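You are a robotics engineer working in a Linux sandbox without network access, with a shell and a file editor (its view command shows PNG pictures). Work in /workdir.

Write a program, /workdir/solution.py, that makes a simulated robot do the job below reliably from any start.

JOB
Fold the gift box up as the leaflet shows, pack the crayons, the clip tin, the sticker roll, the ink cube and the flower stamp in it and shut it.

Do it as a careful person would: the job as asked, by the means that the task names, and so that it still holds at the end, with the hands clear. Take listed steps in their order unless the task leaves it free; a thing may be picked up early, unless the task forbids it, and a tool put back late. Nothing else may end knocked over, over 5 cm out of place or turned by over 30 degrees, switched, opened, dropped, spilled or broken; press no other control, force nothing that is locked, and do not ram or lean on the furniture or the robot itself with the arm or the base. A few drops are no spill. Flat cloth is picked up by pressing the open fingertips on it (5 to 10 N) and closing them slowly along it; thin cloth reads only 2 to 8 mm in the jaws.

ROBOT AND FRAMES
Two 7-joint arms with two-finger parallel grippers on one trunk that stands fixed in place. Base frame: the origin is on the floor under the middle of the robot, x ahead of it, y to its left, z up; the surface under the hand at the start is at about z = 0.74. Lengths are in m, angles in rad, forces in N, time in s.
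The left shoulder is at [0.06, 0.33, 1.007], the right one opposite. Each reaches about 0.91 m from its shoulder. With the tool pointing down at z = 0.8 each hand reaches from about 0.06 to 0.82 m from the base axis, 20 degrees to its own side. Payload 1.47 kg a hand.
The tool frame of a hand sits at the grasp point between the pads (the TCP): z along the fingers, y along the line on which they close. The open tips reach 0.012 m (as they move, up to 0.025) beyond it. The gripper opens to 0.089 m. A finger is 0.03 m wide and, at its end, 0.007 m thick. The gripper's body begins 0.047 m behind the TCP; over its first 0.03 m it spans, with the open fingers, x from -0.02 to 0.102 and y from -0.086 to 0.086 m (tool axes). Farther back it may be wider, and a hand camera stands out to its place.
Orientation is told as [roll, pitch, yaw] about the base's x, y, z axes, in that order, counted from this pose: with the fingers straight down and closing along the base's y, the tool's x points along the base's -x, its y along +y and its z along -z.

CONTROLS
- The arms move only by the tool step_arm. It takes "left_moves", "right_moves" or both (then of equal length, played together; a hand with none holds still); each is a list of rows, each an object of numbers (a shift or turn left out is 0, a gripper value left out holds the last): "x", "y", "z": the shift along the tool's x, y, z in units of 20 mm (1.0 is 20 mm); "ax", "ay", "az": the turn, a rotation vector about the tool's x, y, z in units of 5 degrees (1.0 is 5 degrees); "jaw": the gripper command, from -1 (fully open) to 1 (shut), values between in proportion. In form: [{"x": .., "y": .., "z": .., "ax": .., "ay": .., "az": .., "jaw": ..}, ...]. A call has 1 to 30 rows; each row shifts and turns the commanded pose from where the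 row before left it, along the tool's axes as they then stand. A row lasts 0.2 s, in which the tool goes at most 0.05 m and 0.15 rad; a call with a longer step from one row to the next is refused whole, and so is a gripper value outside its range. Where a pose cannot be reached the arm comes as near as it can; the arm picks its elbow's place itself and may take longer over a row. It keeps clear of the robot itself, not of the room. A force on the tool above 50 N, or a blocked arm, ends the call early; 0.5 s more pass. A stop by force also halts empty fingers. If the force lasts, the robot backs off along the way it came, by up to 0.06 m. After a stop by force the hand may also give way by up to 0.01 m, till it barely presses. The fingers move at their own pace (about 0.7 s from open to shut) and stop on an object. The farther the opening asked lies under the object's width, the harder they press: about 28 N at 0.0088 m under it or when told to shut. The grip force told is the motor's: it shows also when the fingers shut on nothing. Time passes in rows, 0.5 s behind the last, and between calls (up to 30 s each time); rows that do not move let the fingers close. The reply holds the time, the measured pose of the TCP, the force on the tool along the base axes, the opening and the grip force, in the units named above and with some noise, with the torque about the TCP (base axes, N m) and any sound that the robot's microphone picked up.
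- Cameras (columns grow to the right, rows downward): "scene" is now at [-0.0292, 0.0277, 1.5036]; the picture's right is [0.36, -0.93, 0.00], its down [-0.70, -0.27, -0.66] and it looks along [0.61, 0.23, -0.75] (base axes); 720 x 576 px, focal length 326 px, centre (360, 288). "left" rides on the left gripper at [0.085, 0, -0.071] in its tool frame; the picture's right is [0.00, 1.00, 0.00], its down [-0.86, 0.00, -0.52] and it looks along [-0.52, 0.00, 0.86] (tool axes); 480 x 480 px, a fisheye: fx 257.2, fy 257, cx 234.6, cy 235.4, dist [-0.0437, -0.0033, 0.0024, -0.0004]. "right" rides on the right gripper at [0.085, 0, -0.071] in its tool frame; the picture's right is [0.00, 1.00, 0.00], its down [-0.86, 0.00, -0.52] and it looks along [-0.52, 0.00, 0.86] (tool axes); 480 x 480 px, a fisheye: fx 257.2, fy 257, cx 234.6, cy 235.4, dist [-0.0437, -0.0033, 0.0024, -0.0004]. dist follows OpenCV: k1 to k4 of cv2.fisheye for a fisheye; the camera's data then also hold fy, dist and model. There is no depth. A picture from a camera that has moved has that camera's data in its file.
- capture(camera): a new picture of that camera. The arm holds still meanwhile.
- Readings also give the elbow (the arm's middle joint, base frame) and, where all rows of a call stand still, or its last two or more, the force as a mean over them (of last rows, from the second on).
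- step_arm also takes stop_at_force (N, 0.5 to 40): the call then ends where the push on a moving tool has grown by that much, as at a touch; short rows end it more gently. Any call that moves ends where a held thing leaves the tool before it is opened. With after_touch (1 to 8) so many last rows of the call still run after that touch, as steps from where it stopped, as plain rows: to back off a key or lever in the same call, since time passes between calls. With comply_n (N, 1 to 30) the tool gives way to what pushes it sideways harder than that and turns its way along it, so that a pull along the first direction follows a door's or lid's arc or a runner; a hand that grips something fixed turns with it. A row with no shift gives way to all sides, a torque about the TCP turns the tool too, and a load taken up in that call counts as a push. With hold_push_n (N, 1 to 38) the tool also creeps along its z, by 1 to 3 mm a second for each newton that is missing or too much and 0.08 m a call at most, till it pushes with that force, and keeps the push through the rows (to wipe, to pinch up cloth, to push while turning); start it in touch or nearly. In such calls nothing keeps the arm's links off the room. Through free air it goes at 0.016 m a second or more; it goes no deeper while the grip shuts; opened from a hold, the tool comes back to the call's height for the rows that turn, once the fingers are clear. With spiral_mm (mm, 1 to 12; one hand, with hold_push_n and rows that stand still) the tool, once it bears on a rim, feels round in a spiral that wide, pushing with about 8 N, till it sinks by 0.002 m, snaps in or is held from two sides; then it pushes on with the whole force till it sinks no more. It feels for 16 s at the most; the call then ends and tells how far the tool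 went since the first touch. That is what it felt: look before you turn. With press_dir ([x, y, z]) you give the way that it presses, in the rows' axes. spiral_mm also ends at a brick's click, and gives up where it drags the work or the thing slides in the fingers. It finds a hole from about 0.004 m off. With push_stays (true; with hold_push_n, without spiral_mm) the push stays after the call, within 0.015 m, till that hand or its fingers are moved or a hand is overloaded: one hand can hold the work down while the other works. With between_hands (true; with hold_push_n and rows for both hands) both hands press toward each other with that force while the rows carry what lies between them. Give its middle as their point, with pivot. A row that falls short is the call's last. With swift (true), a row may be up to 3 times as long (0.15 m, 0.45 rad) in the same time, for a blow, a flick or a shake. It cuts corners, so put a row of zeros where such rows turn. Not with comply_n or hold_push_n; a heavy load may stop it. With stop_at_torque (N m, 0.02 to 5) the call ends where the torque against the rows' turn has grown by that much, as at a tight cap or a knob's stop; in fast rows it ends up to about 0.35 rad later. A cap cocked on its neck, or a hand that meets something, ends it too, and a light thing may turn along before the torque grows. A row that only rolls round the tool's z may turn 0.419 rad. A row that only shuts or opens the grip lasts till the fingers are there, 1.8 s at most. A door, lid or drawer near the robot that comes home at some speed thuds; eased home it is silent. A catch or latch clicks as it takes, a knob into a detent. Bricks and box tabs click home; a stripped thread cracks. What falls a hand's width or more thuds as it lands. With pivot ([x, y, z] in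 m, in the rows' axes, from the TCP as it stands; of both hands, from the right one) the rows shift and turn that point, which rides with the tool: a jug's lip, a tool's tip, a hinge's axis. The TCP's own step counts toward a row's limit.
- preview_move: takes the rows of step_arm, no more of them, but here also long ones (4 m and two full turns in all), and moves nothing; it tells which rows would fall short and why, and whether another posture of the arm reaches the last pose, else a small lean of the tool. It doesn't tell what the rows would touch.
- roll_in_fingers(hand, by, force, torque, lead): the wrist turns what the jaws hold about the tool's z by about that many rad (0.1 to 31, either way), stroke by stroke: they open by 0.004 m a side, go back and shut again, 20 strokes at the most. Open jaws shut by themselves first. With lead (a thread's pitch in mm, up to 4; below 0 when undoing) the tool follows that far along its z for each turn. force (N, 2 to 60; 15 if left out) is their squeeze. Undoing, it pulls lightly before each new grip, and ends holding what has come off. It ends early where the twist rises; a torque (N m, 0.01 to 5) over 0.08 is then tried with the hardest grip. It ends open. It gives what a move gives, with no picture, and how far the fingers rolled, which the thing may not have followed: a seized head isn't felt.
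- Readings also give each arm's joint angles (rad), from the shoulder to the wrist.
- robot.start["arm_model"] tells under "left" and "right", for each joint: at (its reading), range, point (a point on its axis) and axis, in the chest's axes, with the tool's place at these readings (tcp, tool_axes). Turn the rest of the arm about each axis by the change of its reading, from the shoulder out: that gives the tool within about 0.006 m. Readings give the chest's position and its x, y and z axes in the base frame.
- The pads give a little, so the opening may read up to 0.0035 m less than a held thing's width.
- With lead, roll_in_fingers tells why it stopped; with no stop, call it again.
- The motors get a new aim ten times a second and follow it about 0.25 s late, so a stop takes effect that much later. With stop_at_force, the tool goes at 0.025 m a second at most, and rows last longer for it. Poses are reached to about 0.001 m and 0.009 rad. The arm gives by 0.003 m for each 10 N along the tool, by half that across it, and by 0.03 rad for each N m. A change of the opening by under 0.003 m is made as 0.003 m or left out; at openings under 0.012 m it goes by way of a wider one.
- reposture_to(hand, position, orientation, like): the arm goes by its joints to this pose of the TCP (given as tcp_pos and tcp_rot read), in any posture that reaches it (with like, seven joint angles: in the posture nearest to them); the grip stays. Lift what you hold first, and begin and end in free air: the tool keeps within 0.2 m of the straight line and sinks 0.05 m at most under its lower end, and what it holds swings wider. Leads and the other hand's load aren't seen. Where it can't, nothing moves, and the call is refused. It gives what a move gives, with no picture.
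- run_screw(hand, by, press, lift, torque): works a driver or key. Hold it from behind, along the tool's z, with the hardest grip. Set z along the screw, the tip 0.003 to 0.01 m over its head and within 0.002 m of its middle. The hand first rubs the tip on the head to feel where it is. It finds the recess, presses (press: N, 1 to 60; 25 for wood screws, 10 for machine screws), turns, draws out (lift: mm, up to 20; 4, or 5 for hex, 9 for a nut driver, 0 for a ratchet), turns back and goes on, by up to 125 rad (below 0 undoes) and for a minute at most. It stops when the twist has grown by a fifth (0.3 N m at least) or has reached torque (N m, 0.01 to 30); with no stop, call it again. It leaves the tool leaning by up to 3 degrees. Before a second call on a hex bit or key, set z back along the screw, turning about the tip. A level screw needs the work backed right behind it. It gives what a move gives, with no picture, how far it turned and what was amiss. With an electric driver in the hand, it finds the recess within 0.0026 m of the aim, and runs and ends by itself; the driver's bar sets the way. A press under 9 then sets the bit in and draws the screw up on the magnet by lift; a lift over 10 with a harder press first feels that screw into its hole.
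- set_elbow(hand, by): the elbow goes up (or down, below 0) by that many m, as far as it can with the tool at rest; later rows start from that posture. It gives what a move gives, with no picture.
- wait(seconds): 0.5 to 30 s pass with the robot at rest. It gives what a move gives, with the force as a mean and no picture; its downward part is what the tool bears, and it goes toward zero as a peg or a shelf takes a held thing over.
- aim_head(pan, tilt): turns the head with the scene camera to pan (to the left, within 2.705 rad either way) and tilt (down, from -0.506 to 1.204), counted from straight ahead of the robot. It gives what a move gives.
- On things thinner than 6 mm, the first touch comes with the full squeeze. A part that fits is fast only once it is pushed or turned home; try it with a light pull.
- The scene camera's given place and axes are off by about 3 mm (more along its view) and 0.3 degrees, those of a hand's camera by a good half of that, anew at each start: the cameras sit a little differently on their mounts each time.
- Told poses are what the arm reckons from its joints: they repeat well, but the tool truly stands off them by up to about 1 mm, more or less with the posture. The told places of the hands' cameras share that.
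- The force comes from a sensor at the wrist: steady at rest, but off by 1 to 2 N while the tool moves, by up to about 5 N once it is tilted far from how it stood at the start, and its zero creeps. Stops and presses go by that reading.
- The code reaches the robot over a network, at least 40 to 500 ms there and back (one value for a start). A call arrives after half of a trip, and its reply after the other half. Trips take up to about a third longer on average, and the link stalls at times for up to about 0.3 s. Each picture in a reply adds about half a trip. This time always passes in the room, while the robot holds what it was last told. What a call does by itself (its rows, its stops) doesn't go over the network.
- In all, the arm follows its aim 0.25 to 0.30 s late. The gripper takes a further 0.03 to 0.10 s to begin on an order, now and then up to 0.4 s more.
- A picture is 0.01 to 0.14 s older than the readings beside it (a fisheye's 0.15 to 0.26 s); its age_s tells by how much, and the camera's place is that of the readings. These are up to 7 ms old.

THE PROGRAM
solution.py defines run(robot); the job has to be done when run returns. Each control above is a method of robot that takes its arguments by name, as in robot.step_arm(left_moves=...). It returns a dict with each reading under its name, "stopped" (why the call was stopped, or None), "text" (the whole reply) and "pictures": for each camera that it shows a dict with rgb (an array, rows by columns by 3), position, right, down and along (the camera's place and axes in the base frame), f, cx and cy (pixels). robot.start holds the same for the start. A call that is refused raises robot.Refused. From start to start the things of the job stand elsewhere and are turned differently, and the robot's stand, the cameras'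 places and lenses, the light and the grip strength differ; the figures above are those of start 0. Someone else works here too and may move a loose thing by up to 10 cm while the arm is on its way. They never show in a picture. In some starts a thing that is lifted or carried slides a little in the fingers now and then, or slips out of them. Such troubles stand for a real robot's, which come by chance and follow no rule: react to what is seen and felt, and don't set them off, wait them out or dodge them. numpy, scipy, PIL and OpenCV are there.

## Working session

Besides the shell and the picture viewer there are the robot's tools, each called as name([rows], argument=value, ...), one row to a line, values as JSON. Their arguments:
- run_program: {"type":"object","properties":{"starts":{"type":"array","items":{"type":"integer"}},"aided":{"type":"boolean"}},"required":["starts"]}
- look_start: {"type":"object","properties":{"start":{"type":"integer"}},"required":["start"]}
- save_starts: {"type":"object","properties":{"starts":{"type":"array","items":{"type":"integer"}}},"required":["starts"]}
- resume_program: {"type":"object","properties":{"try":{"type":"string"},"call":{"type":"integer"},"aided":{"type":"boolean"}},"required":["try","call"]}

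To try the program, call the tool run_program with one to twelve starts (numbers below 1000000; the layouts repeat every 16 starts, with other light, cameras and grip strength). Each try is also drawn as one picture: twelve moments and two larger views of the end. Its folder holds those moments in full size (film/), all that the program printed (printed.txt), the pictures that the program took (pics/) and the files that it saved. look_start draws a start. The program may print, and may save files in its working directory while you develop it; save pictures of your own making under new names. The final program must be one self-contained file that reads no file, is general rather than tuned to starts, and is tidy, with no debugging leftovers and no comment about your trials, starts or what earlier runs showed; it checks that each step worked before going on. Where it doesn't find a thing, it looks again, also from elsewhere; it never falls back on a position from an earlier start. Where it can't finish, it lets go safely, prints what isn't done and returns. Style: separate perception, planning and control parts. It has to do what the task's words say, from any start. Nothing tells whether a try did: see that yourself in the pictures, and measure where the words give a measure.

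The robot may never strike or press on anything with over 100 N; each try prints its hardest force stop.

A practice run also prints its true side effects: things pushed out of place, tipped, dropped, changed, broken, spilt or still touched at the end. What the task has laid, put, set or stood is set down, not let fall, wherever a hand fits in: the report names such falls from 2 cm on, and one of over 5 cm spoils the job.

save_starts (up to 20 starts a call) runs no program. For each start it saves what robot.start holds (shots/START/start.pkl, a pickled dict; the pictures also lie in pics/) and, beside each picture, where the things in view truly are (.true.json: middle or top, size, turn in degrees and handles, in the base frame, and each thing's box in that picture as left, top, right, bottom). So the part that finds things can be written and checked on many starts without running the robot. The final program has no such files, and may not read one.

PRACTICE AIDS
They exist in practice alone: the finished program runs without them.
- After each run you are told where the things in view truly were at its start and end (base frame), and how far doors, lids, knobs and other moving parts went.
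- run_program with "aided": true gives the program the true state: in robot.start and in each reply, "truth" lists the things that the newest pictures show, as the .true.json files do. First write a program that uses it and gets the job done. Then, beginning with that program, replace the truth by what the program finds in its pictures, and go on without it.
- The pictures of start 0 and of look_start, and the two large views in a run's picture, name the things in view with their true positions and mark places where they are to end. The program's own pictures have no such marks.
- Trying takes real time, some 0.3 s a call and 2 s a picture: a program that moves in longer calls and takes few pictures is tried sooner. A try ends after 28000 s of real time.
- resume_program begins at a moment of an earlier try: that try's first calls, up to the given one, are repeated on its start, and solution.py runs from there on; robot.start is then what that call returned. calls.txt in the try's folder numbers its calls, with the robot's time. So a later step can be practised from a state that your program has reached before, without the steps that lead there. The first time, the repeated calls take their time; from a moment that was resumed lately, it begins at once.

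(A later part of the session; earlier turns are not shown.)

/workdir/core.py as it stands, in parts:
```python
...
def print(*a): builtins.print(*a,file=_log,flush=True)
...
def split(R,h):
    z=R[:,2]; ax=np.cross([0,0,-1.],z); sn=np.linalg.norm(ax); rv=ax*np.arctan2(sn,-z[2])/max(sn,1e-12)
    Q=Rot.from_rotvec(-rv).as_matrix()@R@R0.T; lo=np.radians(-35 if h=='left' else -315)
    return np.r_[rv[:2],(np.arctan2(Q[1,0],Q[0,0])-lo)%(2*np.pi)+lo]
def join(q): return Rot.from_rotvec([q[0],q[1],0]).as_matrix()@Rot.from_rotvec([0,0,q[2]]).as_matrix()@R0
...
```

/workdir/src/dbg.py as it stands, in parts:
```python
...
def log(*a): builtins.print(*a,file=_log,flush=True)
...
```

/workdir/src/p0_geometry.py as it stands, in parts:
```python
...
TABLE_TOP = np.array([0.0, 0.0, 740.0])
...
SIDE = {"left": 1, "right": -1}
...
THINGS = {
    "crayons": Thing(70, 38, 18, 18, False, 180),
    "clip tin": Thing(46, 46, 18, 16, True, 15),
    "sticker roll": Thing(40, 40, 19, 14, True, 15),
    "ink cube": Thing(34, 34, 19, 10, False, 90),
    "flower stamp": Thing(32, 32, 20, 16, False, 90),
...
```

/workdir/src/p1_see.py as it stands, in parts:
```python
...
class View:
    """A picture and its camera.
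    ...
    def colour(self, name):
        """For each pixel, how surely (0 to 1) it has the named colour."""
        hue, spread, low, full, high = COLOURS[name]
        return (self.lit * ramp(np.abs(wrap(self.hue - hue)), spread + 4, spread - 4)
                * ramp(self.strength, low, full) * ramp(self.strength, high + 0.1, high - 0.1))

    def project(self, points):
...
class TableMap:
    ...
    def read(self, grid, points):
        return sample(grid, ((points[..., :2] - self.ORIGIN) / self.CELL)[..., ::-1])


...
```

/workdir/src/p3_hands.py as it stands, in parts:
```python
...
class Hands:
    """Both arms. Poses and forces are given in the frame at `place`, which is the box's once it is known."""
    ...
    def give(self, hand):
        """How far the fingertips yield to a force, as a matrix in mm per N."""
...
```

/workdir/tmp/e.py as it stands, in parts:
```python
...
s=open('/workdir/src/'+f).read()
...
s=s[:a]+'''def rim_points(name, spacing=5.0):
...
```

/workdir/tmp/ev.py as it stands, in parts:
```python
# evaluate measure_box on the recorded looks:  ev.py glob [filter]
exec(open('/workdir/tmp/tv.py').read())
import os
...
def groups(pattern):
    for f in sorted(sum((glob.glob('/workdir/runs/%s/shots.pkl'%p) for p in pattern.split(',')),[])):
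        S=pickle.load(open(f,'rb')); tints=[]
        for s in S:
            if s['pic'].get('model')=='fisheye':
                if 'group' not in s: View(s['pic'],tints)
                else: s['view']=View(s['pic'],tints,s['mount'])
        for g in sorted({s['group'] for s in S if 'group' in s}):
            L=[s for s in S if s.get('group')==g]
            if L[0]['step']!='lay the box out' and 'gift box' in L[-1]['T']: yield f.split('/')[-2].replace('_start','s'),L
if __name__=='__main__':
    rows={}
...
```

View /workdir/tmp/s.png

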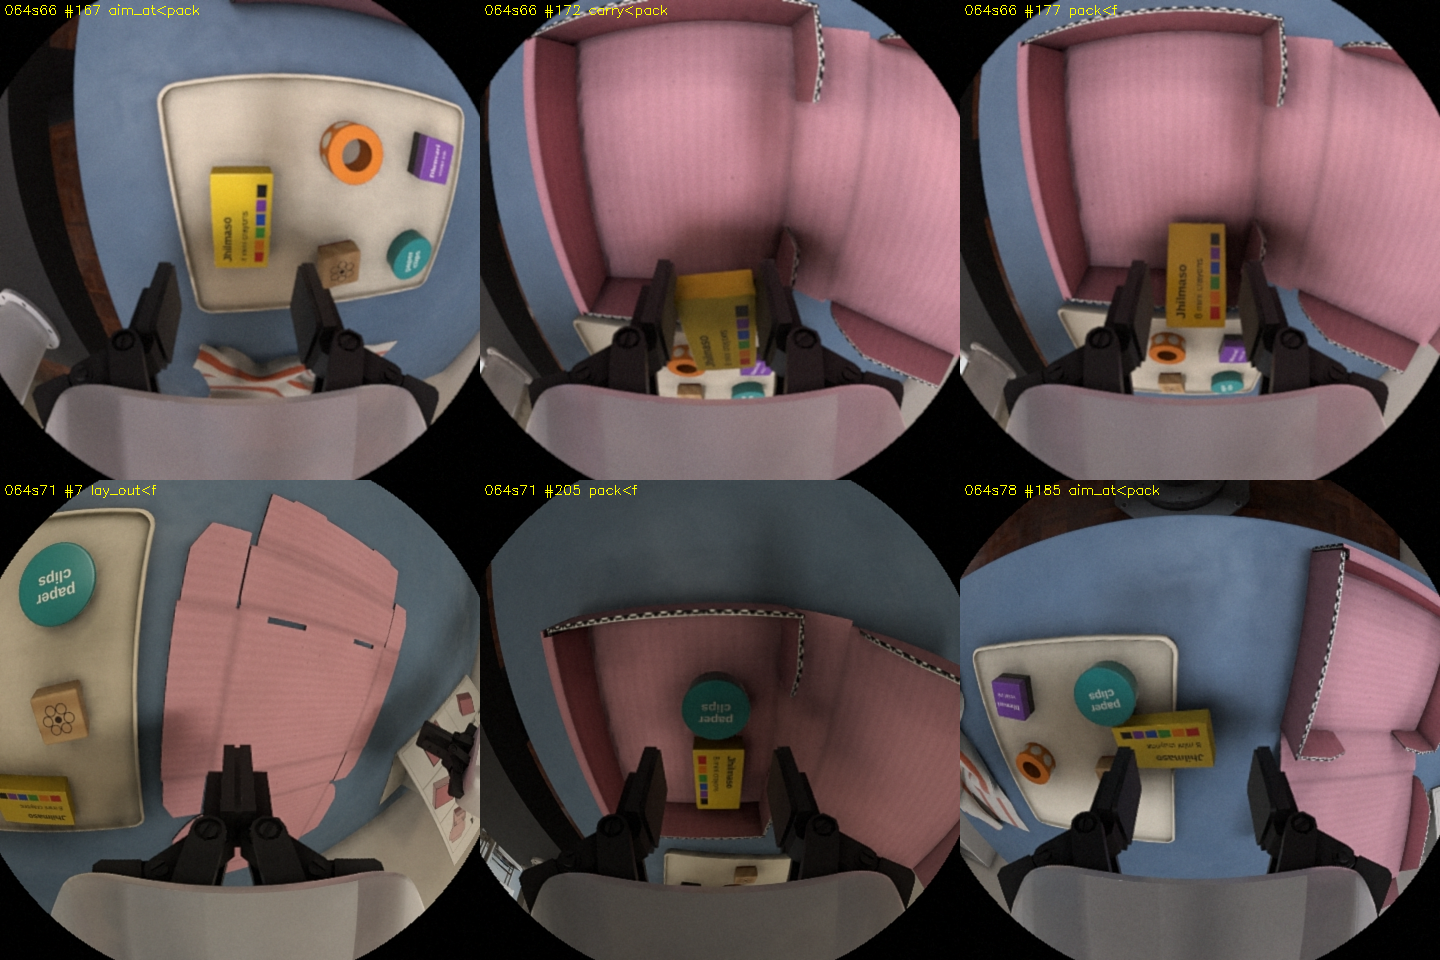

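```bash
cd /workdir; cat > tmp/lock.py <<'E'
import sys,glob,pickle,ast
exec("".join(open(f).read() for f in sorted(glob.glob('/workdir/src/p[0-6]_*.py'))))
np.set_printoptions(precision=2,suppress=True,linewidth=200)
class Rb: start=pickle.load(open('/workdir/shots/0/start.pkl','rb'))
h=Hands(Rb); h.reading=dict(h.reading)
for d in sorted(glob.glob('/workdir/runs/06[014]*')):
    L=open(d+'/log.txt').read().split('\n'); J=open(d+'/joints.txt').read().split('\n')
    for i,l in enumerate(L):
        if re.match(r'#\d+ slide<',l):
            n=l.split()[0]; j=[x for x in J if x.startswith(n+' ')][0]; A=[ast.literal_eval(a) for a in re.findall(r'\[.*?\]',j)]
            h.reading['left_joint angles'],h.reading['right_joint angles']=A[0],A[2]
            p=lambda l:np.array([[float(x) for x in m.split(',')] for m in re.findall(r'-?[\d.]+,-?[\d.]+,-?[\d.]+',l)])
            a,b=p(L[i-1]),p(l); y=np.degrees(np.arctan2(*(0,1)))
            S=pickle.load(open(d+'/state.pkl','rb')); sh=pickle.load(open(d+'/shots.pkl','rb')); h.place=[s for s in sh if s['n']<int(n[1:])][-1]['place']
            out=[]
            for k,hand in enumerate(SIDE):
                G=h.give(hand); m=b[2*k]-a[2*k]; m[2]=0; m/=np.linalg.norm(m)
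                out+=[hand[0],'Czz %.2f ratio %+.2f N %.0f->%.0f fric %.0f'%(G[2,2],G[2]@m/G[2,2],a[2*k+1][2],b[2*k+1][2],np.hypot(*b[2*k+1][:2]))]
            print(d[-11:],*out,'move',(b[0]-a[0])[:2].round(),(b[2]-a[2])[:2].round(), L[i+1][:30] if '!!' in L[i+1] else '')
E
python3 tmp/lock.py; grep -E "^#(6|9|10) " runs/064_start71/joints.txt runs/061_start55/joints.txt -h;  sed -n 32,40p runs/064_start71/log.txt | cut -c1-170
```

```text
/060_start1 l Czz 0.35 ratio -0.41 N 7->8 fric 5 r Czz 0.73 ratio +0.43 N 10->10 fric 2 move [-155.   10.] [-48.  32.] 
060_start11 l Czz 0.46 ratio +0.49 N 6->8 fric 5 r Czz 0.78 ratio -0.22 N 10->12 fric 5 move [ 60. -53.] [-95.   6.] 
060_start13 l Czz 0.36 ratio -0.45 N 8->7 fric 4 r Czz 0.61 ratio -0.30 N 9->11 fric 4 move [-87. -33.] [-49. -34.] 
/060_start8 l Czz 0.39 ratio -0.52 N 8->11 fric 5 r Czz 0.79 ratio -0.06 N 13->14 fric 4 move [-160.  -43.] [-28.  -8.] 
/060_start9 l Czz 0.38 ratio -0.49 N 10->13 fric 5 r Czz 0.72 ratio -0.06 N 11->14 fric 6 move [-208.  -21.] [-243.  -23.] 
061_start15 l Czz 0.37 ratio -0.50 N 9->15 fric 7 r Czz 0.76 ratio -0.20 N 11->13 fric 5 move [-219. -115.] [-76. -76.] 
061_start48 l Czz 0.36 ratio -0.49 N 8->10 fric 5 r Czz 0.76 ratio +0.12 N 10->12 fric 4 move [-184.  -31.] [-76.  -7.] 
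061_start50 l Czz 0.35 ratio -0.43 N 7->12 fric 4 r Czz 0.71 ratio -0.05 N 11->17 fric 7 move [-18.  44.] [-92.  55.] 
061_start51 l Czz 0.38 ratio -0.48 N 7->8 fric 2 r Czz 0.74 ratio +0.16 N 12->16 fric 8 move [-76.  46.] [-96.  42.] 
061_start54 l Czz 0.42 ratio -0.33 N 6->8 fric 2 r Czz 0.73 ratio -0.01 N 14->14 fric 6 move [-1. 25.] [-83.  37.] 
061_start55 l Czz 0.42 ratio -0.51 N 6->9 fric 4 r Czz 0.72 ratio +0.38 N 10->13 fric 7 move [-89.  60.] [-26.  63.] 
064_start66 l Czz 0.35 ratio -0.39 N 8->7 fric 4 r Czz 0.63 ratio -0.02 N 10->13 fric 4 move [-11.  45.] [-80.  50.] 
064_start71 l Czz 0.54 ratio -0.53 N 6->2 fric 1 r Czz 0.69 ratio +0.43 N 15->4 fric 2 move [-18.  14.] [ 0. 10.]     !! stopped in row 4 (right
064_start71 l Czz 0.43 ratio -0.52 N 8->10 fric 3 r Czz 0.74 ratio +0.32 N 15->18 fric 10 move [-72.  51.] [-22.  49.] 
064_start72 l Czz 0.39 ratio -0.52 N 9->11 fric 7 r Czz 0.78 ratio -0.05 N 11->12 fric 4 move [-161.  -39.] [-44. -13.] 
064_start74 l Czz 0.36 ratio -0.50 N 8->10 fric 5 r Czz 0.72 ratio -0.10 N 10->14 fric 6 move [-164.  -39.] [-58. -21.] 
064_start76 l Czz 0.38 ratio -0.48 N 8->8 fric 4 r Czz 0.76 ratio +0.19 N 11->14 fric 6 move [-111.   35.] [-95.  30.] 
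064_start78 l Czz 0.41 ratio -0.43 N 7->10 fric 5 r Czz 0.74 ratio -0.22 N 8->11 fric 4 move [-136.  -37.] [-139.  -42.] 
#6 lay_out<f L [2.48, -0.55, -2.13, 2.08, -0.3, 0.7, -2.32] e[0.23, 0.4, 1.24] R [-0.99, 1.09, 1.43, 2.19, -0.97, 0.81, -2.18] e[0.25, -0.52, 1.14]
#9 press<slide L [2.6, -0.67, -2.29, 2.1, -0.43, 0.54, -2.27] e[0.26, 0.41, 1.21] R [-0.91, 1.14, 1.24, 2.19, -1.11, 0.67, -2.16] e[0.27, -0.52, 1.11]
#10 slide<lay_out L [2.51, -0.64, -2.25, 2.18, -0.44, 0.5, -2.28] e[0.25, 0.42, 1.22] R [-0.87, 1.14, 1.24, 2.17, -1.1, 0.68, -2.15] e[0.27, -0.51, 1.11]
#6 lay_out<f L [2.47, -0.56, -2.11, 2.07, -0.32, 0.71, -2.29] e[0.23, 0.41, 1.24] R [-1.0, 1.09, 1.44, 2.19, -0.98, 0.83, -2.18] e[0.25, -0.52, 1.13]
#9 press<slide L [2.6, -0.68, -2.29, 2.09, -0.44, 0.54, -2.25] e[0.26, 0.4, 1.21] R [-0.92, 1.16, 1.25, 2.19, -1.12, 0.68, -2.16] e[0.27, -0.52, 1.11]
#10 slide<lay_out L [2.21, -0.51, -2.1, 2.44, -0.38, 0.43, -2.41] e[0.2, 0.44, 1.25] R [-0.72, 1.13, 1.21, 2.13, -1.15, 0.64, -2.0] e[0.3, -0.47, 1.11]
  FIND flower stamp 0.76 [ 484. -178.   87.] err [4. 1.] -1 z [0.744, 0.764] tilt 0
#22 lay_out<f |l 0.1,114.0,75.4 F -0.2,-0.1,0.1 o0.0 |r 0.9,-114.2,73.9 F 0.1,-1.3,0.2 o0.0 |  box -2,-2 y-0 t0
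#24 press<slide |l -0.2,114.4,6.0 F -0.2,0.1,0.0 o0.0 |r 0.8,-113.7,6.7 F -0.2,-0.9,2.4 o0.0 |  box -2,-2 y-0 t0
#25 press<slide |l -0.0,114.5,4.3 F 0.6,-0.8,7.8 o0.0 |r 0.7,-113.8,5.8 F 1.5,0.8,14.8 o0.0 |  box -2,-2 y-0 t0
#26 slide<lay_out |l -71.6,165.3,3.8 F 2.9,-0.6,9.6 o0.0 |r -21.6,-64.6,5.6 F 2.4,-10.1,17.6 o0.0 |  box -35,42 y6 t0
#27 lift<slide |l -71.6,165.5,74.1 F -0.2,0.1,0.0 o0.0 |r -20.9,-64.9,75.3 F 0.2,-1.5,0.7 o0.0 |  box -36,42 y6 t0
#28 park_left<lay_out |l -19.7,230.6,150.0 F 0.2,0.1,0.1 o0.0 |  box 5,-3 y-3 t0
#29 reposture<park_left |  box 5,-3 y-3 t0
#30 look<lay_out |r 40.7,-90.0,220.2 F -0.2,-0.6,0.4 o88.4 |  box 5,-3 y-3 t0
```

```bash
cd /workdir; cat > tmp/th.py <<'E'
exec(open('/workdir/tmp/tv.py').read())
import os
def items(pattern):
    for f in sorted(sum((glob.glob('/workdir/runs/%s/shots.pkl'%p) for p in pattern.split(',')),[])):
        S=pickle.load(open(f,'rb')); tints=[]; d=os.path.dirname(f)
        for s in S:
            if s['pic'].get('model')!='fisheye': continue
            if len(tints)>4 and not s['step'].startswith('pack'): continue
            s['view']=View(s['pic'],tints,s['mount']); s['run']=d[-12:].strip('s/').replace('_start','s')
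            if s['step'].startswith('pack') and s['step'][9:] in s['T']: s['name']=s['step'][9:]; yield s
if __name__=='__main__':
    L=[s for s in items('064*71,064*66,064*72,060*13,061*48') if s['where'].split('<')[0] in('aim_at','carry','pack')]
    print(L[0]['T']['crayons'])
    rows=[]
    for name in THINGS:
        M=[s for s in L if s['name']==name]; M=[M[i] for i in np.linspace(0,len(M)-1,9).astype(int)]; r=[]
        for s in M:
            c=np.array(s['T'][name]['centre'])*1000-TABLE_TOP; p=s['view'].project(c).astype(int); x,y=np.clip(p-75,0,330)
            im=np.clip(s['pic']['rgb'][y:y+150,x:x+150,::-1]*1.0,0,255).astype(np.uint8); m=np.uint8(s['view'].colour(name)[y:y+150,x:x+150]*255)
            r.append(np.vstack([im,np.dstack([m]*3)]))
        rows.append(np.hstack(r))
    cv2.imwrite('/workdir/tmp/s.png',np.vstack(rows))
E
python3 tmp/th.py
```

```text
{'name': 'crayons', 'centre': [0.618, -0.143, 0.753], 'size': [0.07, 0.038, 0.018], 'yaw': -122.0, 'tilt': 0, 'foot_top_z': [0.744, 0.762]}
```

View /workdir/tmp/s.png

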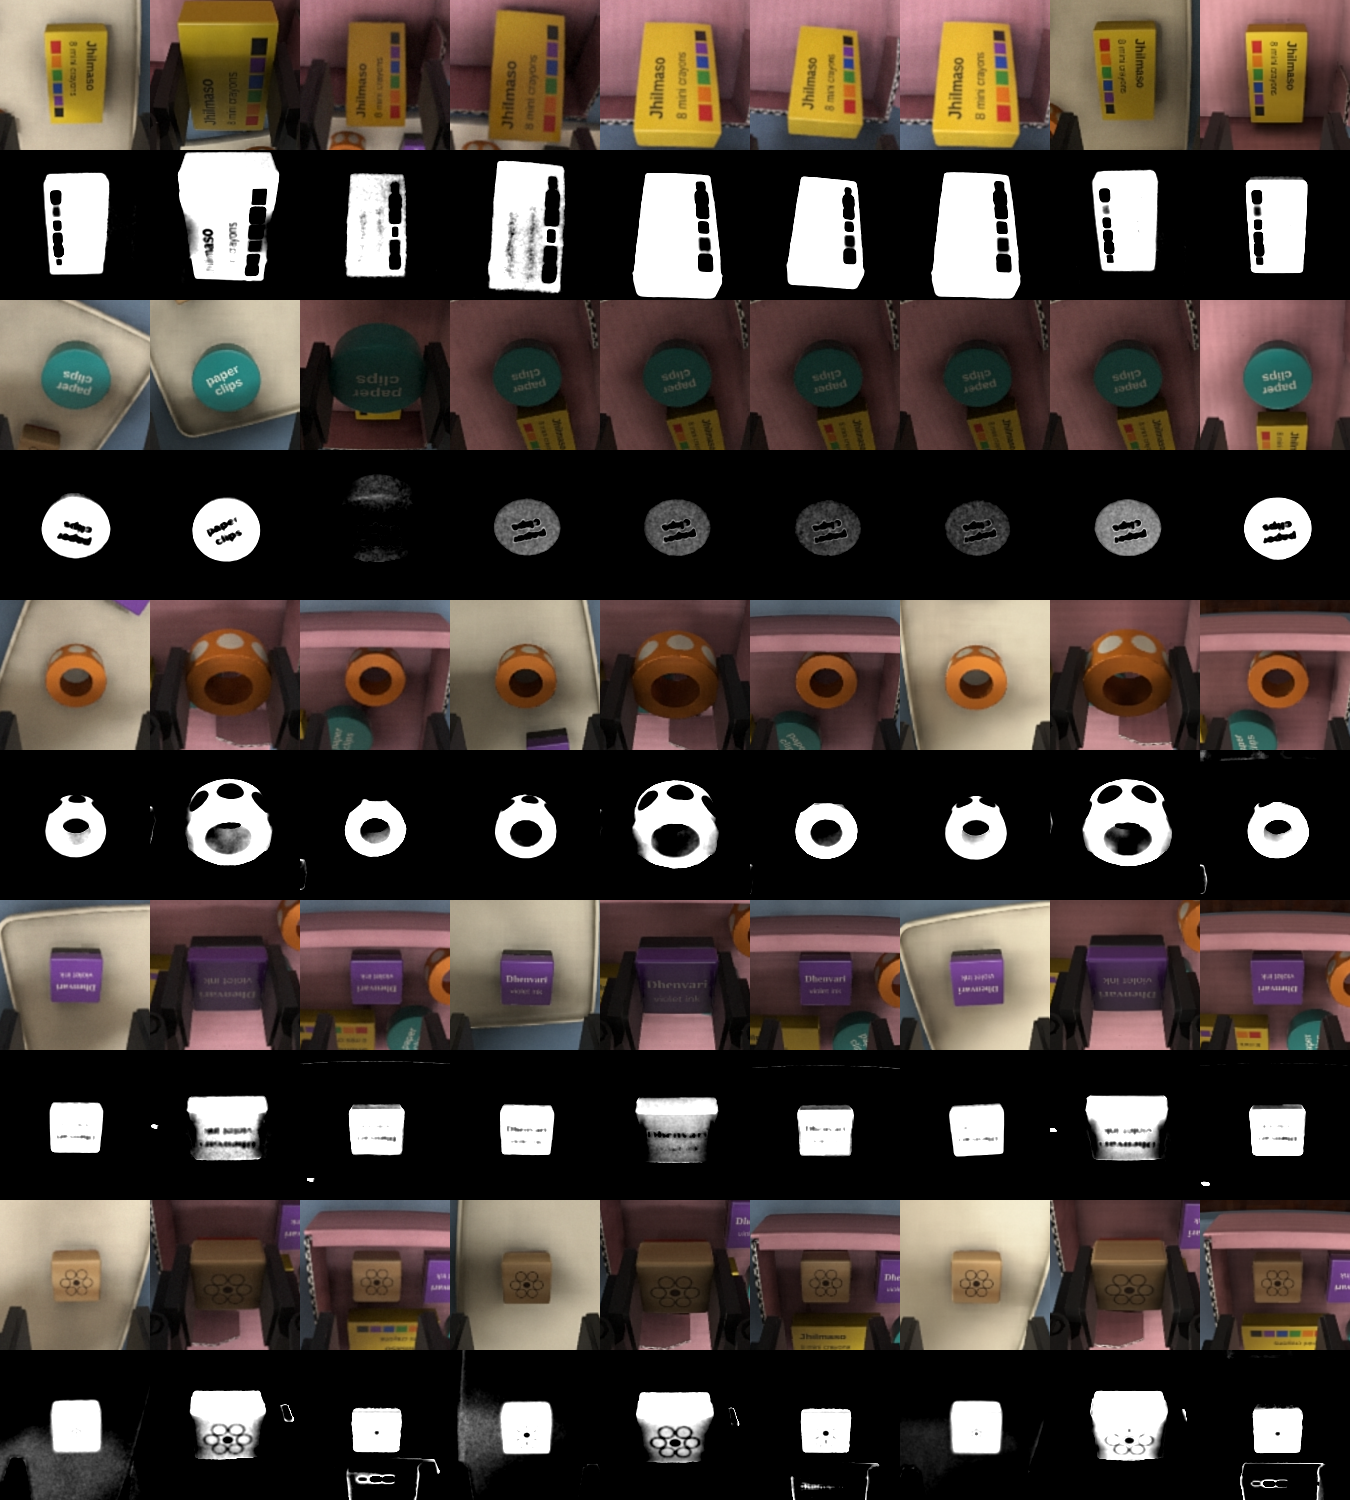

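```bash
cd /workdir; wc -l src/*.py; cat src/p0_geometry.py; cat src/p1_see.py
```

```text
  100 src/dbg.py
  232 src/p0_geometry.py
  304 src/p1_see.py
  160 src/p2_plan.py
  191 src/p3_hands.py
  500 src/p4_steps.py
  144 src/p5_pack.py
   42 src/p6_run.py
 1673 total
"""Fold the gift box, pack the five things in it and shut it.

Parts: geometry, perception, planning, control (the hands, then the steps of the job), run.
Lengths are in mm, angles in degrees, forces in N. The table frame is the base frame lifted to
the table top. The box frame lies under the middle of the box's floor, with u toward the lid,
v to the left and z up.
"""
import contextlib
import functools
import itertools
import re
from collections import namedtuple

import cv2
import numpy as np
from scipy import ndimage
from scipy.optimize import least_squares
from scipy.spatial.transform import Rotation

# ======================================================================================
# Geometry
# ======================================================================================

U, V, Z = np.eye(3)
TABLE_TOP = np.array([0.0, 0.0, 740.0])
TOOL_DOWN = np.diag([-1.0, 1.0, -1.0])
SIDE = {"left": 1, "right": -1}
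OTHER = {"left": "right", "right": "left"}
YAW_FROM = {"left": -35, "right": -315}

CARD = 2.8
SKIN = CARD / 2
HALF_DEPTH, HALF_WIDTH = 71.6, 91.6
WALL, EAR_HINGE = 42.9, 68.3
LID_LENGTH, LID_HALF_WIDTH = 132.5, 87.7
FRONT_HINGE = -U * HALF_DEPTH + Z * SKIN
BACK_HINGE = U * HALF_DEPTH + Z * SKIN


class Failed(Exception):
    """A step did not work."""


def vec(*values):
    return np.array(values, float)


def sind(angle):
    return np.sin(np.radians(angle))


def cosd(angle):
    return np.cos(np.radians(angle))


def wrap(angle, period=360):
    return (angle + period / 2) % period - period / 2


def turn(axis, angle):
    return Rotation.from_rotvec(axis * np.radians(angle)).as_matrix()


def ori(yaw=0.0, roll=0.0, pitch=0.0):
    """Tool axes: turned by yaw, then leaned; roll points the fingers to +v, pitch to -u."""
    return turn(V, pitch) @ turn(U, roll) @ turn(Z, yaw) @ TOOL_DOWN


def attitude(hand, axes):
    """The tool's lean about x and y, and its yaw as counted within that wrist's range."""
    axis = np.cross(-Z, axes[:, 2])
    lean = axis * np.degrees(np.arctan2(np.linalg.norm(axis), -axes[2, 2])) / max(np.linalg.norm(axis), 1e-12)
    upright = turn(lean, -1) @ axes @ TOOL_DOWN
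    yaw = np.degrees(np.arctan2(upright[1, 0], upright[0, 0]))
    return vec(*lean[:2], (yaw - YAW_FROM[hand]) % 360 + YAW_FROM[hand])


def polar(hinge, out, angle, along, off=0.0):
    """Point of a panel that lay toward `out` and is raised by `angle`, `off` from its middle."""
    return (hinge + (out * cosd(angle) + Z * sind(angle)) * along
            + (Z * cosd(angle) - out * sind(angle)) * off)


def placed(points, place):
    """Box-frame points in the table frame, for a box at (x, y, yaw) or an array of such."""
    x, y, yaw = (np.asarray(place, float)[..., i, None] for i in range(3))
    u, v, z = np.asarray(points, float).T
    c, s = cosd(yaw), sind(yaw)
    return np.stack([x + c * u - s * v, y + s * u + c * v, z + 0 * x], -1)


def relative(place, frame):
    """A table-frame (x, y, yaw) as seen from a box at `frame`."""
    return turn(Z, -frame[2]) @ (place - frame)


def near(place, other, shift, twist):
    return np.hypot(*(place - other)[:2]) < shift and abs(place[2] - other[2]) < twist


# A panel's corners are those of the flat blank; the edge from the last to the first is its hinge.
Panel = namedtuple("Panel", "parent out corners")


def blank_panels():
    def across(*half):
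        return [(u, -v) for u, v in half] + list(half[::-1])

    panels = {
        "floor": Panel(None, U, across((-71.6, 91.6), (71.6, 91.6))),
        "front": Panel("floor", -U, across((-71.6, 91.5), (-114.8, 91.5))),
        "rim": Panel("front", -U, across((-114.8, 88.3), (-121.3, 88.3))),
        "inner": Panel("rim", -U, across((-121.3, 88.3), (-163, 86), (-163, 66), (-166, 64),
                                         (-166, 35), (-163, 33))),
        "back": Panel("floor", U, across((71.6, 91.5), (114.5, 91.5))),
        "lid": Panel("back", U, across((114.5, 87.7), (243, 87.7), (247, 81))),
        "tuck": Panel("lid", U, across((247, 81), (282, 70))),
    }
    for hand, s in SIDE.items():
        for name, parent, out, corners in (
            (" side", "floor", V * s, [(-68.3, 91.6), (-68.3, 134.5), (68.3, 134.5), (68.3, 91.6)]),
            (" front ear", hand + " side", -U,
             [(-68.3, 94.5), (-124.5, 94.5), (-124.5, 122.5), (-103, 132.5), (-68.3, 132.5)]),
            (" back ear", hand + " side", U,
             [(68.3, 94.5), (118.5, 94.5), (118.5, 122.5), (98, 132.5), (68.3, 132.5)]),
            (" wing", "lid", V * s, [(120, 87.7), (126, 100), (139, 111), (158, 122), (226, 122), (238, 87.7)]),
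        ):
            panels[hand + name] = Panel(parent, out, [(u, v * s) for u, v in corners])
    return panels


PANELS = blank_panels()


def rim_points(name, spacing=5.0):
    """Points along a flat panel's edges, the outward direction at each, and which lie on a crease."""
    corners = np.c_[PANELS[name].corners, np.full(len(PANELS[name].corners), SKIN)]
    ends = np.roll(corners, -1, axis=0)
    sense = np.sign(np.cross(corners, ends)[:, 2].sum())
    points, outs = [], []
    for a, b in zip(corners, ends):
        length = np.linalg.norm(b - a)
        count = max(1, round(length / spacing))
        points += [a + (b - a) * (i + 0.5) / count for i in range(count)]
        outs += [np.cross(b - a, Z) * sense / length] * count
    points, creased = np.array(points), np.zeros(len(points), bool)
    for other, panel in PANELS.items():
        if name in (other, panel.parent):
            low, high = np.sort([panel.corners[0], panel.corners[-1]], axis=0)
            creased |= ((points[:, :2] > low - 0.5) & (points[:, :2] < high + 0.5)).all(1)
    return points, np.array(outs), creased


RIMS = {name: rim_points(name) for name in PANELS}


def panel_frames(folds):
    """(rotation, shift) that takes each panel from the flat blank to the box frame."""
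    frames = {"floor": (np.eye(3), np.zeros(3))}
    for name, panel in PANELS.items():
        if panel.parent:
            rotation, shift = frames[panel.parent]
            hinge = vec(*panel.corners[0], SKIN)
            fold = turn(np.cross(panel.out, Z), folds.get(name, 0.0))
            frames[name] = rotation @ fold, rotation @ (hinge - fold @ hinge) + shift
    return frames


class Box:
    """What is known of the box: its place (x, y, yaw), the angle of each fold, and how well seen."""

    def __init__(self, place, folds=()):
        self.place, self.folds, self.support = vec(*place), dict(folds), {}

    def angle(self, name):
        return self.folds.get(name, 0.0)

    def with_folds(self, folds):
        return Box(self.place, {**self.folds, **folds})

    def points(self, flat_points=None):
        """Table-frame places of points given per panel on the flat blank; by default all edges."""
        frames = panel_frames(self.folds)
        flat_points = flat_points or {name: rim[0] for name, rim in RIMS.items()}
        return placed(np.vstack([p @ frames[n][0].T + frames[n][1] for n, p in flat_points.items()]), self.place)


# The things in packing order. `coloured` is how far the colour reaches down from the top, and
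# `symmetry` the turn after which a thing is the same to grip.
Thing = namedtuple("Thing", "length width height coloured round symmetry")
THINGS = {
    "crayons": Thing(70, 38, 18, 18, False, 180),
    "clip tin": Thing(46, 46, 18, 16, True, 15),
    "sticker roll": Thing(40, 40, 19, 14, True, 15),
    "ink cube": Thing(34, 34, 19, 10, False, 90),
    "flower stamp": Thing(32, 32, 20, 16, False, 90),
}


def footprint(thing, yaw):
    """Points round a thing's outline, from its middle."""
    rays = np.c_[cosd(np.arange(0, 360, 7.5)), sind(np.arange(0, 360, 7.5))]
    rays = rays if thing.round else rays / np.abs(rays).max(1, keepdims=True)
    return np.c_[rays * [thing.length / 2, thing.width / 2], np.zeros(len(rays))] @ turn(Z, yaw).T


class Pose(namedtuple("Pose", "tip axes opening", defaults=(None, None))):
    """The point midway between the fingertips, the tool's axes and the opening; None keeps the last."""

    def shifted(self, by):
        return self._replace(tip=self.tip + by)

    def backed(self, distance):
        return self.shifted(-self.axes[:, 2] * distance)

    def opened(self, opening):
        return self._replace(opening=opening)

    def swung(self, rotation, centre):
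        return Pose(rotation @ (self.tip - centre) + centre, rotation @ self.axes, self.opening)


def pad_at(point, axes, opening, facing):
    """The pose that puts the tip of the pad which looks toward `facing` at `point`."""
    across = axes[:, 1] * (1 if axes[:, 1] @ facing < 0 else -1)
    return Pose(point - across * opening / 2, axes, opening)


def tip_drop(axes, opening=0.0):
    """How far the fingertips' lowest corner lies under their middle."""
    return abs(axes[2, 0]) * 15.6 + abs(axes[2, 1]) * (4.6 + opening / 2)


# ======================================================================================
# Perception
# ======================================================================================

# Colours as hue (middle, half range) and strength (from, full, up to) in log-chromaticity,
# after the picture is balanced so that the table top has the chromaticity TABLE_CHROMA.
TABLE_CHROMA = vec(-0.17, 0.14)
COLOURS = {
    "table": (140, 30, 0.06, 0.14, 0.5),
    "card": (4, 26, 0.1, 0.22, 0.8),
    "crayons": (-85, 17, 0.2, 0.45, 9),
    "clip tin": (185, 24, 0.25, 0.45, 9),
    "sticker roll": (-52, 19, 0.4, 0.62, 9),
    "ink cube": (55, 28, 0.12, 0.35, 9),
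    "flower stamp": (-56, 20, 0.16, 0.33, 0.62),
}

# In a hand camera's picture, from its centre in focal lengths: the gripper's body and the lens's rim.
BODY_FROM, LENS_FIELD = 0.5, 0.96


def sample(image, pixels):
    """Image values at pixel positions; 0 outside the image."""
    return ndimage.map_coordinates(np.asarray(image, np.float32), np.moveaxis(pixels, -1, 0)[::-1], order=1)


def ramp(values, low, high):
    return np.clip((values - low) / (high - low), 0, 1)


def largest_blob(mask):
    labels, count = ndimage.label(mask)
    return labels == 1 + np.argmax(np.bincount(labels.ravel())[1:]) if count else mask


class View:
    """A picture and its camera.

    `mount` corrects the camera's given place (mm) and axes (degrees). `tints` gathers the table's
    colour in this camera's pictures, since a single one may show too little of it.
    """

    def __init__(self, picture, tints, mount=(0.0,) * 6):
        self.picture = picture
        self.focal = vec(picture["f"], picture.get("fy", picture["f"]))
        self.centre = vec(picture["cx"], picture["cy"])
        self.dist = picture["dist"] if picture.get("model") == "fisheye" else None
        self.set_mount(mount)
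        rgb = cv2.GaussianBlur(np.asarray(picture["rgb"], np.float32), (0, 0), 0.7)
        self.pink = (rgb[..., 0] + rgb[..., 2]) / 2 - rgb[..., 1]
        self.faintest = np.clip(cv2.GaussianBlur(rgb[..., 1], (0, 0), 2) * 0.07, 3, 8)
        self.usable = np.ones(rgb.shape[:2], np.float32)
        if self.dist is not None:
            down, right = np.indices(rgb.shape[:2]) - self.centre[::-1, None, None]
            self.usable *= (down < BODY_FROM * self.focal[1]) & (np.hypot(down, right) < LENS_FIELD * self.focal[1])
        self.lit = ramp(rgb.max(2), 35, 60) * self.usable
        chroma = np.log((rgb[..., ::2] + 8) / (rgb[..., 1:2] + 8))
        blue = (chroma[..., 1] - chroma[..., 0]) * (self.lit == 1) * (np.abs(chroma.sum(2)) < 0.3)
        tints.append(np.median(chroma[blue >= np.percentile(blue, 98) - 0.07], 0))
        chroma += TABLE_CHROMA - np.median(tints, 0)
        self.hue = np.degrees(np.arctan2(chroma[..., 1], chroma[..., 0]))
        self.strength = np.linalg.norm(chroma, axis=2)

    def set_mount(self, mount):
        axes = np.array([self.picture[k] for k in ("right", "down", "along")], float).T
        self.position = np.array(self.picture["position"]) * 1000 - TABLE_TOP + axes @ mount[:3]
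        self.axes = axes @ Rotation.from_rotvec(np.radians(mount[3:])).as_matrix()

    def colour(self, name):
        """For each pixel, how surely (0 to 1) it has the named colour."""
        hue, spread, low, full, high = COLOURS[name]
        return (self.lit * ramp(np.abs(wrap(self.hue - hue)), spread + 4, spread - 4)
                * ramp(self.strength, low, full) * ramp(self.strength, high + 0.1, high - 0.1))

    def project(self, points):
        q = (points - self.position) @ self.axes
        if self.dist is None:
            scale = 1 / np.maximum(q[..., 2], 1e-6)
        else:
            radius = np.maximum(np.hypot(q[..., 0], q[..., 1]), 1e-9)
            angle = np.minimum(np.arctan2(radius, q[..., 2]), 1.5)
            scale = angle * np.polyval([*self.dist[::-1], 1.0], angle ** 2) / radius
        return self.centre + self.focal * q[..., :2] * scale[..., None]

    def from_above(self, image, origin, shape, cell, height):
        """`image` laid on the level plane at `height`: a grid with x along rows and y along columns."""
        x, y = np.indices(shape) * cell + np.reshape(origin, (2, 1, 1))
        return sample(image, self.project(np.stack([x, y, np.full(shape, height)], -1)))


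class Edges:
    """The box's edges that a view should show: its outline, and cut edges as grey lines on pink."""

    def __init__(self, view, box):
        self.view = view
        home = Box((0, 0, 0), box.folds)
        eye = turn(Z, -box.place[2]) @ (view.position - vec(*box.place[:2], 0))
        frames = panel_frames(box.folds)
        cover = np.zeros(view.pink.shape, np.uint8)
        for name, (points, _, _) in RIMS.items():
            outline = view.project(box.points({name: points}))
            cv2.fillPoly(cover, [np.round(outline * 8).astype(np.int32)], 1, shift=3)
        cover = cover.astype(np.float32)
        self.flat, normals, lines, owners = {}, [], [], []
        for name, (points, outs, creased) in RIMS.items():
            there = home.points({name: points})
            sight = (eye - there) @ frames[name][0]
            sight /= np.linalg.norm(sight, axis=1, keepdims=True)
            pixels, along, outward = (view.project(box.points({name: points + d}))
                                      for d in (0, np.cross(Z, outs), outs))
            normal = (along - pixels)[:, ::-1] * [1, -1]
            normal /= np.maximum(np.linalg.norm(normal, axis=1, keepdims=True), 1e-9)
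            normal *= np.sign(((outward - pixels) * normal).sum(1, keepdims=True))
            inside, outside, beyond = (sample(cover, pixels + normal * d) > 0.5 for d in (-4, 3.5, 6))
            line = inside & outside & beyond & ~creased & (there[:, 2] > 25) & ((sight * outs).sum(1) > 0.5)
            if line.any():
                line[line] = ~self.covered(there[line], eye, frames, name)
            step = inside & ~outside & ~beyond & (np.abs(sight[:, 2]) > 0.2)
            keep = (line | step) & (sample(view.usable, pixels) > 0.5)
            on_face = np.sign(sight[:, 2:]) * Z * SKIN + outs * creased[:, None]
            self.flat[name] = (points + on_face * step[:, None])[keep]
            normals.append(normal[keep])
            lines.append(line[keep])
            owners += [name] * keep.sum()
        self.normals, self.lines, self.owners = np.vstack(normals), np.concatenate(lines), np.array(owners)

    @staticmethod
    def covered(points, eye, frames, own):
        """Which points another panel hides from the eye."""
        hidden = np.zeros(len(points), bool)
        for name, (rotation, shift) in frames.items():
            start, end = (points - shift) @ rotation - Z * SKIN, (eye - shift) @ rotation - Z * SKIN
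            for i in np.flatnonzero(start[:, 2] * end[2] < 0) if name != own else ():
                hit = start[i] + (end - start[i]) * start[i, 2] / (start[i, 2] - end[2])
                hidden[i] |= cv2.pointPolygonTest(np.float32(PANELS[name].corners), tuple(hit[:2]), True) > -2
        return hidden

    def pixels(self, box):
        return self.view.project(box.points(self.flat))

    def contrast(self, box, offsets):
        """How clearly the picture shows each edge point at these offsets along its normal."""
        at = self.pixels(box)[:, None] + self.normals[:, None] * offsets[:, None]
        pink = [sample(self.view.pink, at + self.normals[:, None] * d) for d in (-3, -1.5, 0, 1.5, 3)]
        return np.where(self.lines[:, None], np.minimum(pink[0], pink[4]) - pink[2], pink[1] - pink[3])

    def search(self, box, reach):
        """Find each edge point in the picture within `reach` pixels."""
        offsets = np.arange(-reach, reach + 0.01, 0.25)
        contrast = self.contrast(box, offsets)
        best = np.argmax(contrast * (1 - 0.3 * (offsets / reach) ** 2), axis=1)
        peak = contrast[np.arange(len(best)), best]
        weight = np.clip(contrast - 0.6 * peak[:, None], 0, None) * (np.abs(offsets - offsets[best, None]) < 2)
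        shift = weight @ offsets / np.maximum(weight.sum(1), 1e-6)
        self.found = self.pixels(box) + self.normals * shift[:, None]
        self.seen = (peak > sample(self.view.faintest, self.found) + 1e-6) & (np.abs(offsets[best]) < reach)
        return self

    def misfit(self, box):
        return ((self.pixels(box) - self.found) * self.normals).sum(1)

    def in_sight(self, box):
        """Which edge points lie in the picture with no hand in front of them."""
        clear = self.view.colour("card") + self.view.colour("table")
        return sample(clear, self.pixels(box) - self.normals * 5) > 0.4


def fit_box(views, box, free=(), mount=None):
    """Refine the box's place, the `free` folds and, if it is given, the camera's mount.

    The result's `support` tells, for each panel and for "all", what share of its edges was seen.
    """
    def unpack(x):
        for view in views if mount is not None else ():
            view.set_mount(x[-6:])
        return Box(x[:3], {**box.folds, **dict(zip(free, x[3:]))})

    def residuals(x):
        trial = unpack(x)
        return np.concatenate([e.misfit(trial)[e.seen] for e in edges] + [(x - start) / leeway])

    start = vec(*box.place, *map(box.angle, free), *(() if mount is None else mount))
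    leeway = vec(30, 30, 10, *[5] * len(free), *(() if mount is None else (1.0,) * 3 + (0.1,) * 3))
    x = start
    for reach, stride in ((12, 0.5), (7, 1.0), (4, 1.0), (3, 1.0)):
        edges = [Edges(view, unpack(x)).search(unpack(x), reach) for view in views]
        bounds = x - leeway * stride * 1.5, x + leeway * stride * 1.5
        x = least_squares(residuals, x, bounds=bounds, x_scale=leeway, loss="soft_l1", f_scale=reach / 6, max_nfev=8).x
    fitted = unpack(x)
    good = np.concatenate([e.seen & (np.abs(e.misfit(fitted)) < 1.8) for e in edges])
    due = good | np.concatenate([e.in_sight(fitted) for e in edges])
    owners = np.concatenate([e.owners for e in edges])
    fitted.support = {n: good[owners == n].sum() / max(due[owners == n].sum(), 4) for n in PANELS}
    fitted.support["all"] = good.sum() / max(due.sum(), 0.4 * len(due), 1)
    if mount is not None:
        mount[:] = x[-6:]
    return fitted


def search_box(view, box, shift, twist):
    """The place, within `shift` and `twist` of the box's, where its outline matches best."""
    mask = largest_blob(ndimage.binary_closing(view.colour("card") > 0.5, iterations=2))
    near = np.float32(ramp(ndimage.distance_transform_edt(mask) + ndimage.distance_transform_edt(~mask), 10, 0))
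    edges = Edges(view, box)
    outline = Box((0, 0, 0), box.folds).points(edges.flat)[~edges.lines][::4]
    steps = np.arange(-shift, shift + 1, 8.0)
    best = (-np.inf, box.place)
    for yaw in np.arange(-twist, twist + 1, 4.0):
        places = box.place + np.array(list(itertools.product(steps, steps, [yaw])))
        score = sample(near, view.project(placed(outline, places))).sum(1)
        best = max(best, (score.max(), places[score.argmax()]), key=lambda b: b[0])
    return Box(best[1], box.folds)


def search_fold(views, box, name):
    """The box with the angle for one fold at which the pictures show its edges best."""
    def score(trial):
        return sum((np.clip(Edges(view, trial).contrast(trial, vec(-1.5, 0, 1.5)).max(1), 0, 16) - 7).sum()
                   for view in views)

    return max((box.with_folds({name: a}) for a in range(-40 if "ear" in name else 0, 116, 6)), key=score)


def measure_box(views, box, free=(), mount=None):
    """The box as the views show it, sought ever more widely round what is expected; None if not found."""
    for shift, twist in ((24, 8), (120, 24)):
        for rough in (box, search_box(views[-1], box, shift, twist))[shift > 24:]:
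            fitted = fit_box(views, rough, free, mount)
            unsure = [name for name in free if fitted.support[name] < 0.4]
            for name in unsure:
                fitted = search_fold(views, fitted, name)
            if unsure:
                fitted = fit_box(views, fitted, free, mount)
            if fitted.support["all"] > 0.6:
                return fitted
    return None


class TableMap:
    """The table from above: where the blank lies, and the room to other things and to the table's edge."""

    ORIGIN, SHAPE, CELL = (80, -600), (250, 375), 4.0

    def __init__(self, view):
        table, card = (view.from_above(view.colour(n), self.ORIGIN, self.SHAPE, self.CELL, SKIN) > 0.5
                       for n in ("table", "card"))
        blank = ndimage.binary_fill_holes(largest_blob(ndimage.binary_closing(card)))
        table = ndimage.binary_opening(table)
        bare = largest_blob(table | ndimage.binary_dilation(blank))
        top = np.zeros(self.SHAPE, np.uint8)
        if (bare & table).any():
            cv2.fillConvexPoly(top, cv2.convexHull(cv2.findNonZero(np.uint8(bare & table))), 1)
        top = top > 0
        things = ndimage.binary_opening(ndimage.binary_erosion(top, iterations=2) & ~bare, np.ones((3, 3)))
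        self.room = np.float32(self._depth(~things))
        self.edge = np.float32(self._depth(top))
        self.blank_area = blank.sum() * self.CELL ** 2
        self.blank_middle = np.argwhere(blank).mean(0) * self.CELL + self.ORIGIN if blank.any() else None

    def _depth(self, mask):
        return (ndimage.distance_transform_edt(mask) - ndimage.distance_transform_edt(~mask)) * self.CELL

    def read(self, grid, points):
        return sample(grid, ((points[..., :2] - self.ORIGIN) / self.CELL)[..., ::-1])


def find_blank(view, table):
    """The flat blank in the scene camera's picture, or None."""
    if table.blank_area < 40000:
        return None
    box = search_box(view, Box((table.blank_middle[0] - 45, table.blank_middle[1], 0)), 72, 72)
    box = fit_box([view], box)
    return box if box.support["all"] > 0.7 else None


Found = namedtuple("Found", "place score")


def find_thing(view, name, around, radius, table, floor=3.0):
    """The best match for the named thing within `radius` of a point: its (x, y, yaw) and a score."""
    thing = THINGS[name]
    height, colour = floor + thing.height - thing.coloured / 2, view.colour(name)
    corner = np.asarray(around[:2]) - radius
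    rough = view.from_above(colour, corner, (int(radius),) * 2, 2.0, height)
    rough = ndimage.uniform_filter(rough, thing.width // 2) - ndimage.uniform_filter(rough, thing.length)
    peaks = np.argwhere(rough == ndimage.maximum_filter(rough, thing.width))
    peaks = peaks[table.read(table.edge, corner + peaks * 2.0) > 0]
    best = Found(None, 0.0)
    for peak in sorted(peaks, key=lambda p: -rough[tuple(p)])[:3]:
        middle = corner + peak * 2.0
        patch = view.from_above(colour, middle - 70, (141, 141), 1.0, height)
        smear = (middle - view.position[:2]) * thing.coloured / 2 / (view.position[2] - height)
        for yaw in [0] if thing.round else range(0, thing.symmetry, 3):
            outline = footprint(thing, yaw)[:, :2]
            hull = cv2.convexHull(np.int32(np.round((np.vstack([outline + smear, outline - smear]) + 55) * 8))[:, ::-1])
            body = cv2.fillConvexPoly(np.zeros((111, 111), np.uint8), hull, 1, shift=3)
            ring = cv2.dilate(body, np.ones((13, 13))) - body
            match = cv2.matchTemplate(patch, np.float32(body / body.sum() - ring / ring.sum()), cv2.TM_CCORR)
            if match.max() > best.score:
                shift = np.array(np.unravel_index(match.argmax(), match.shape)) - 15
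                best = Found(vec(*(middle + shift), yaw), match.max())
    return best
```

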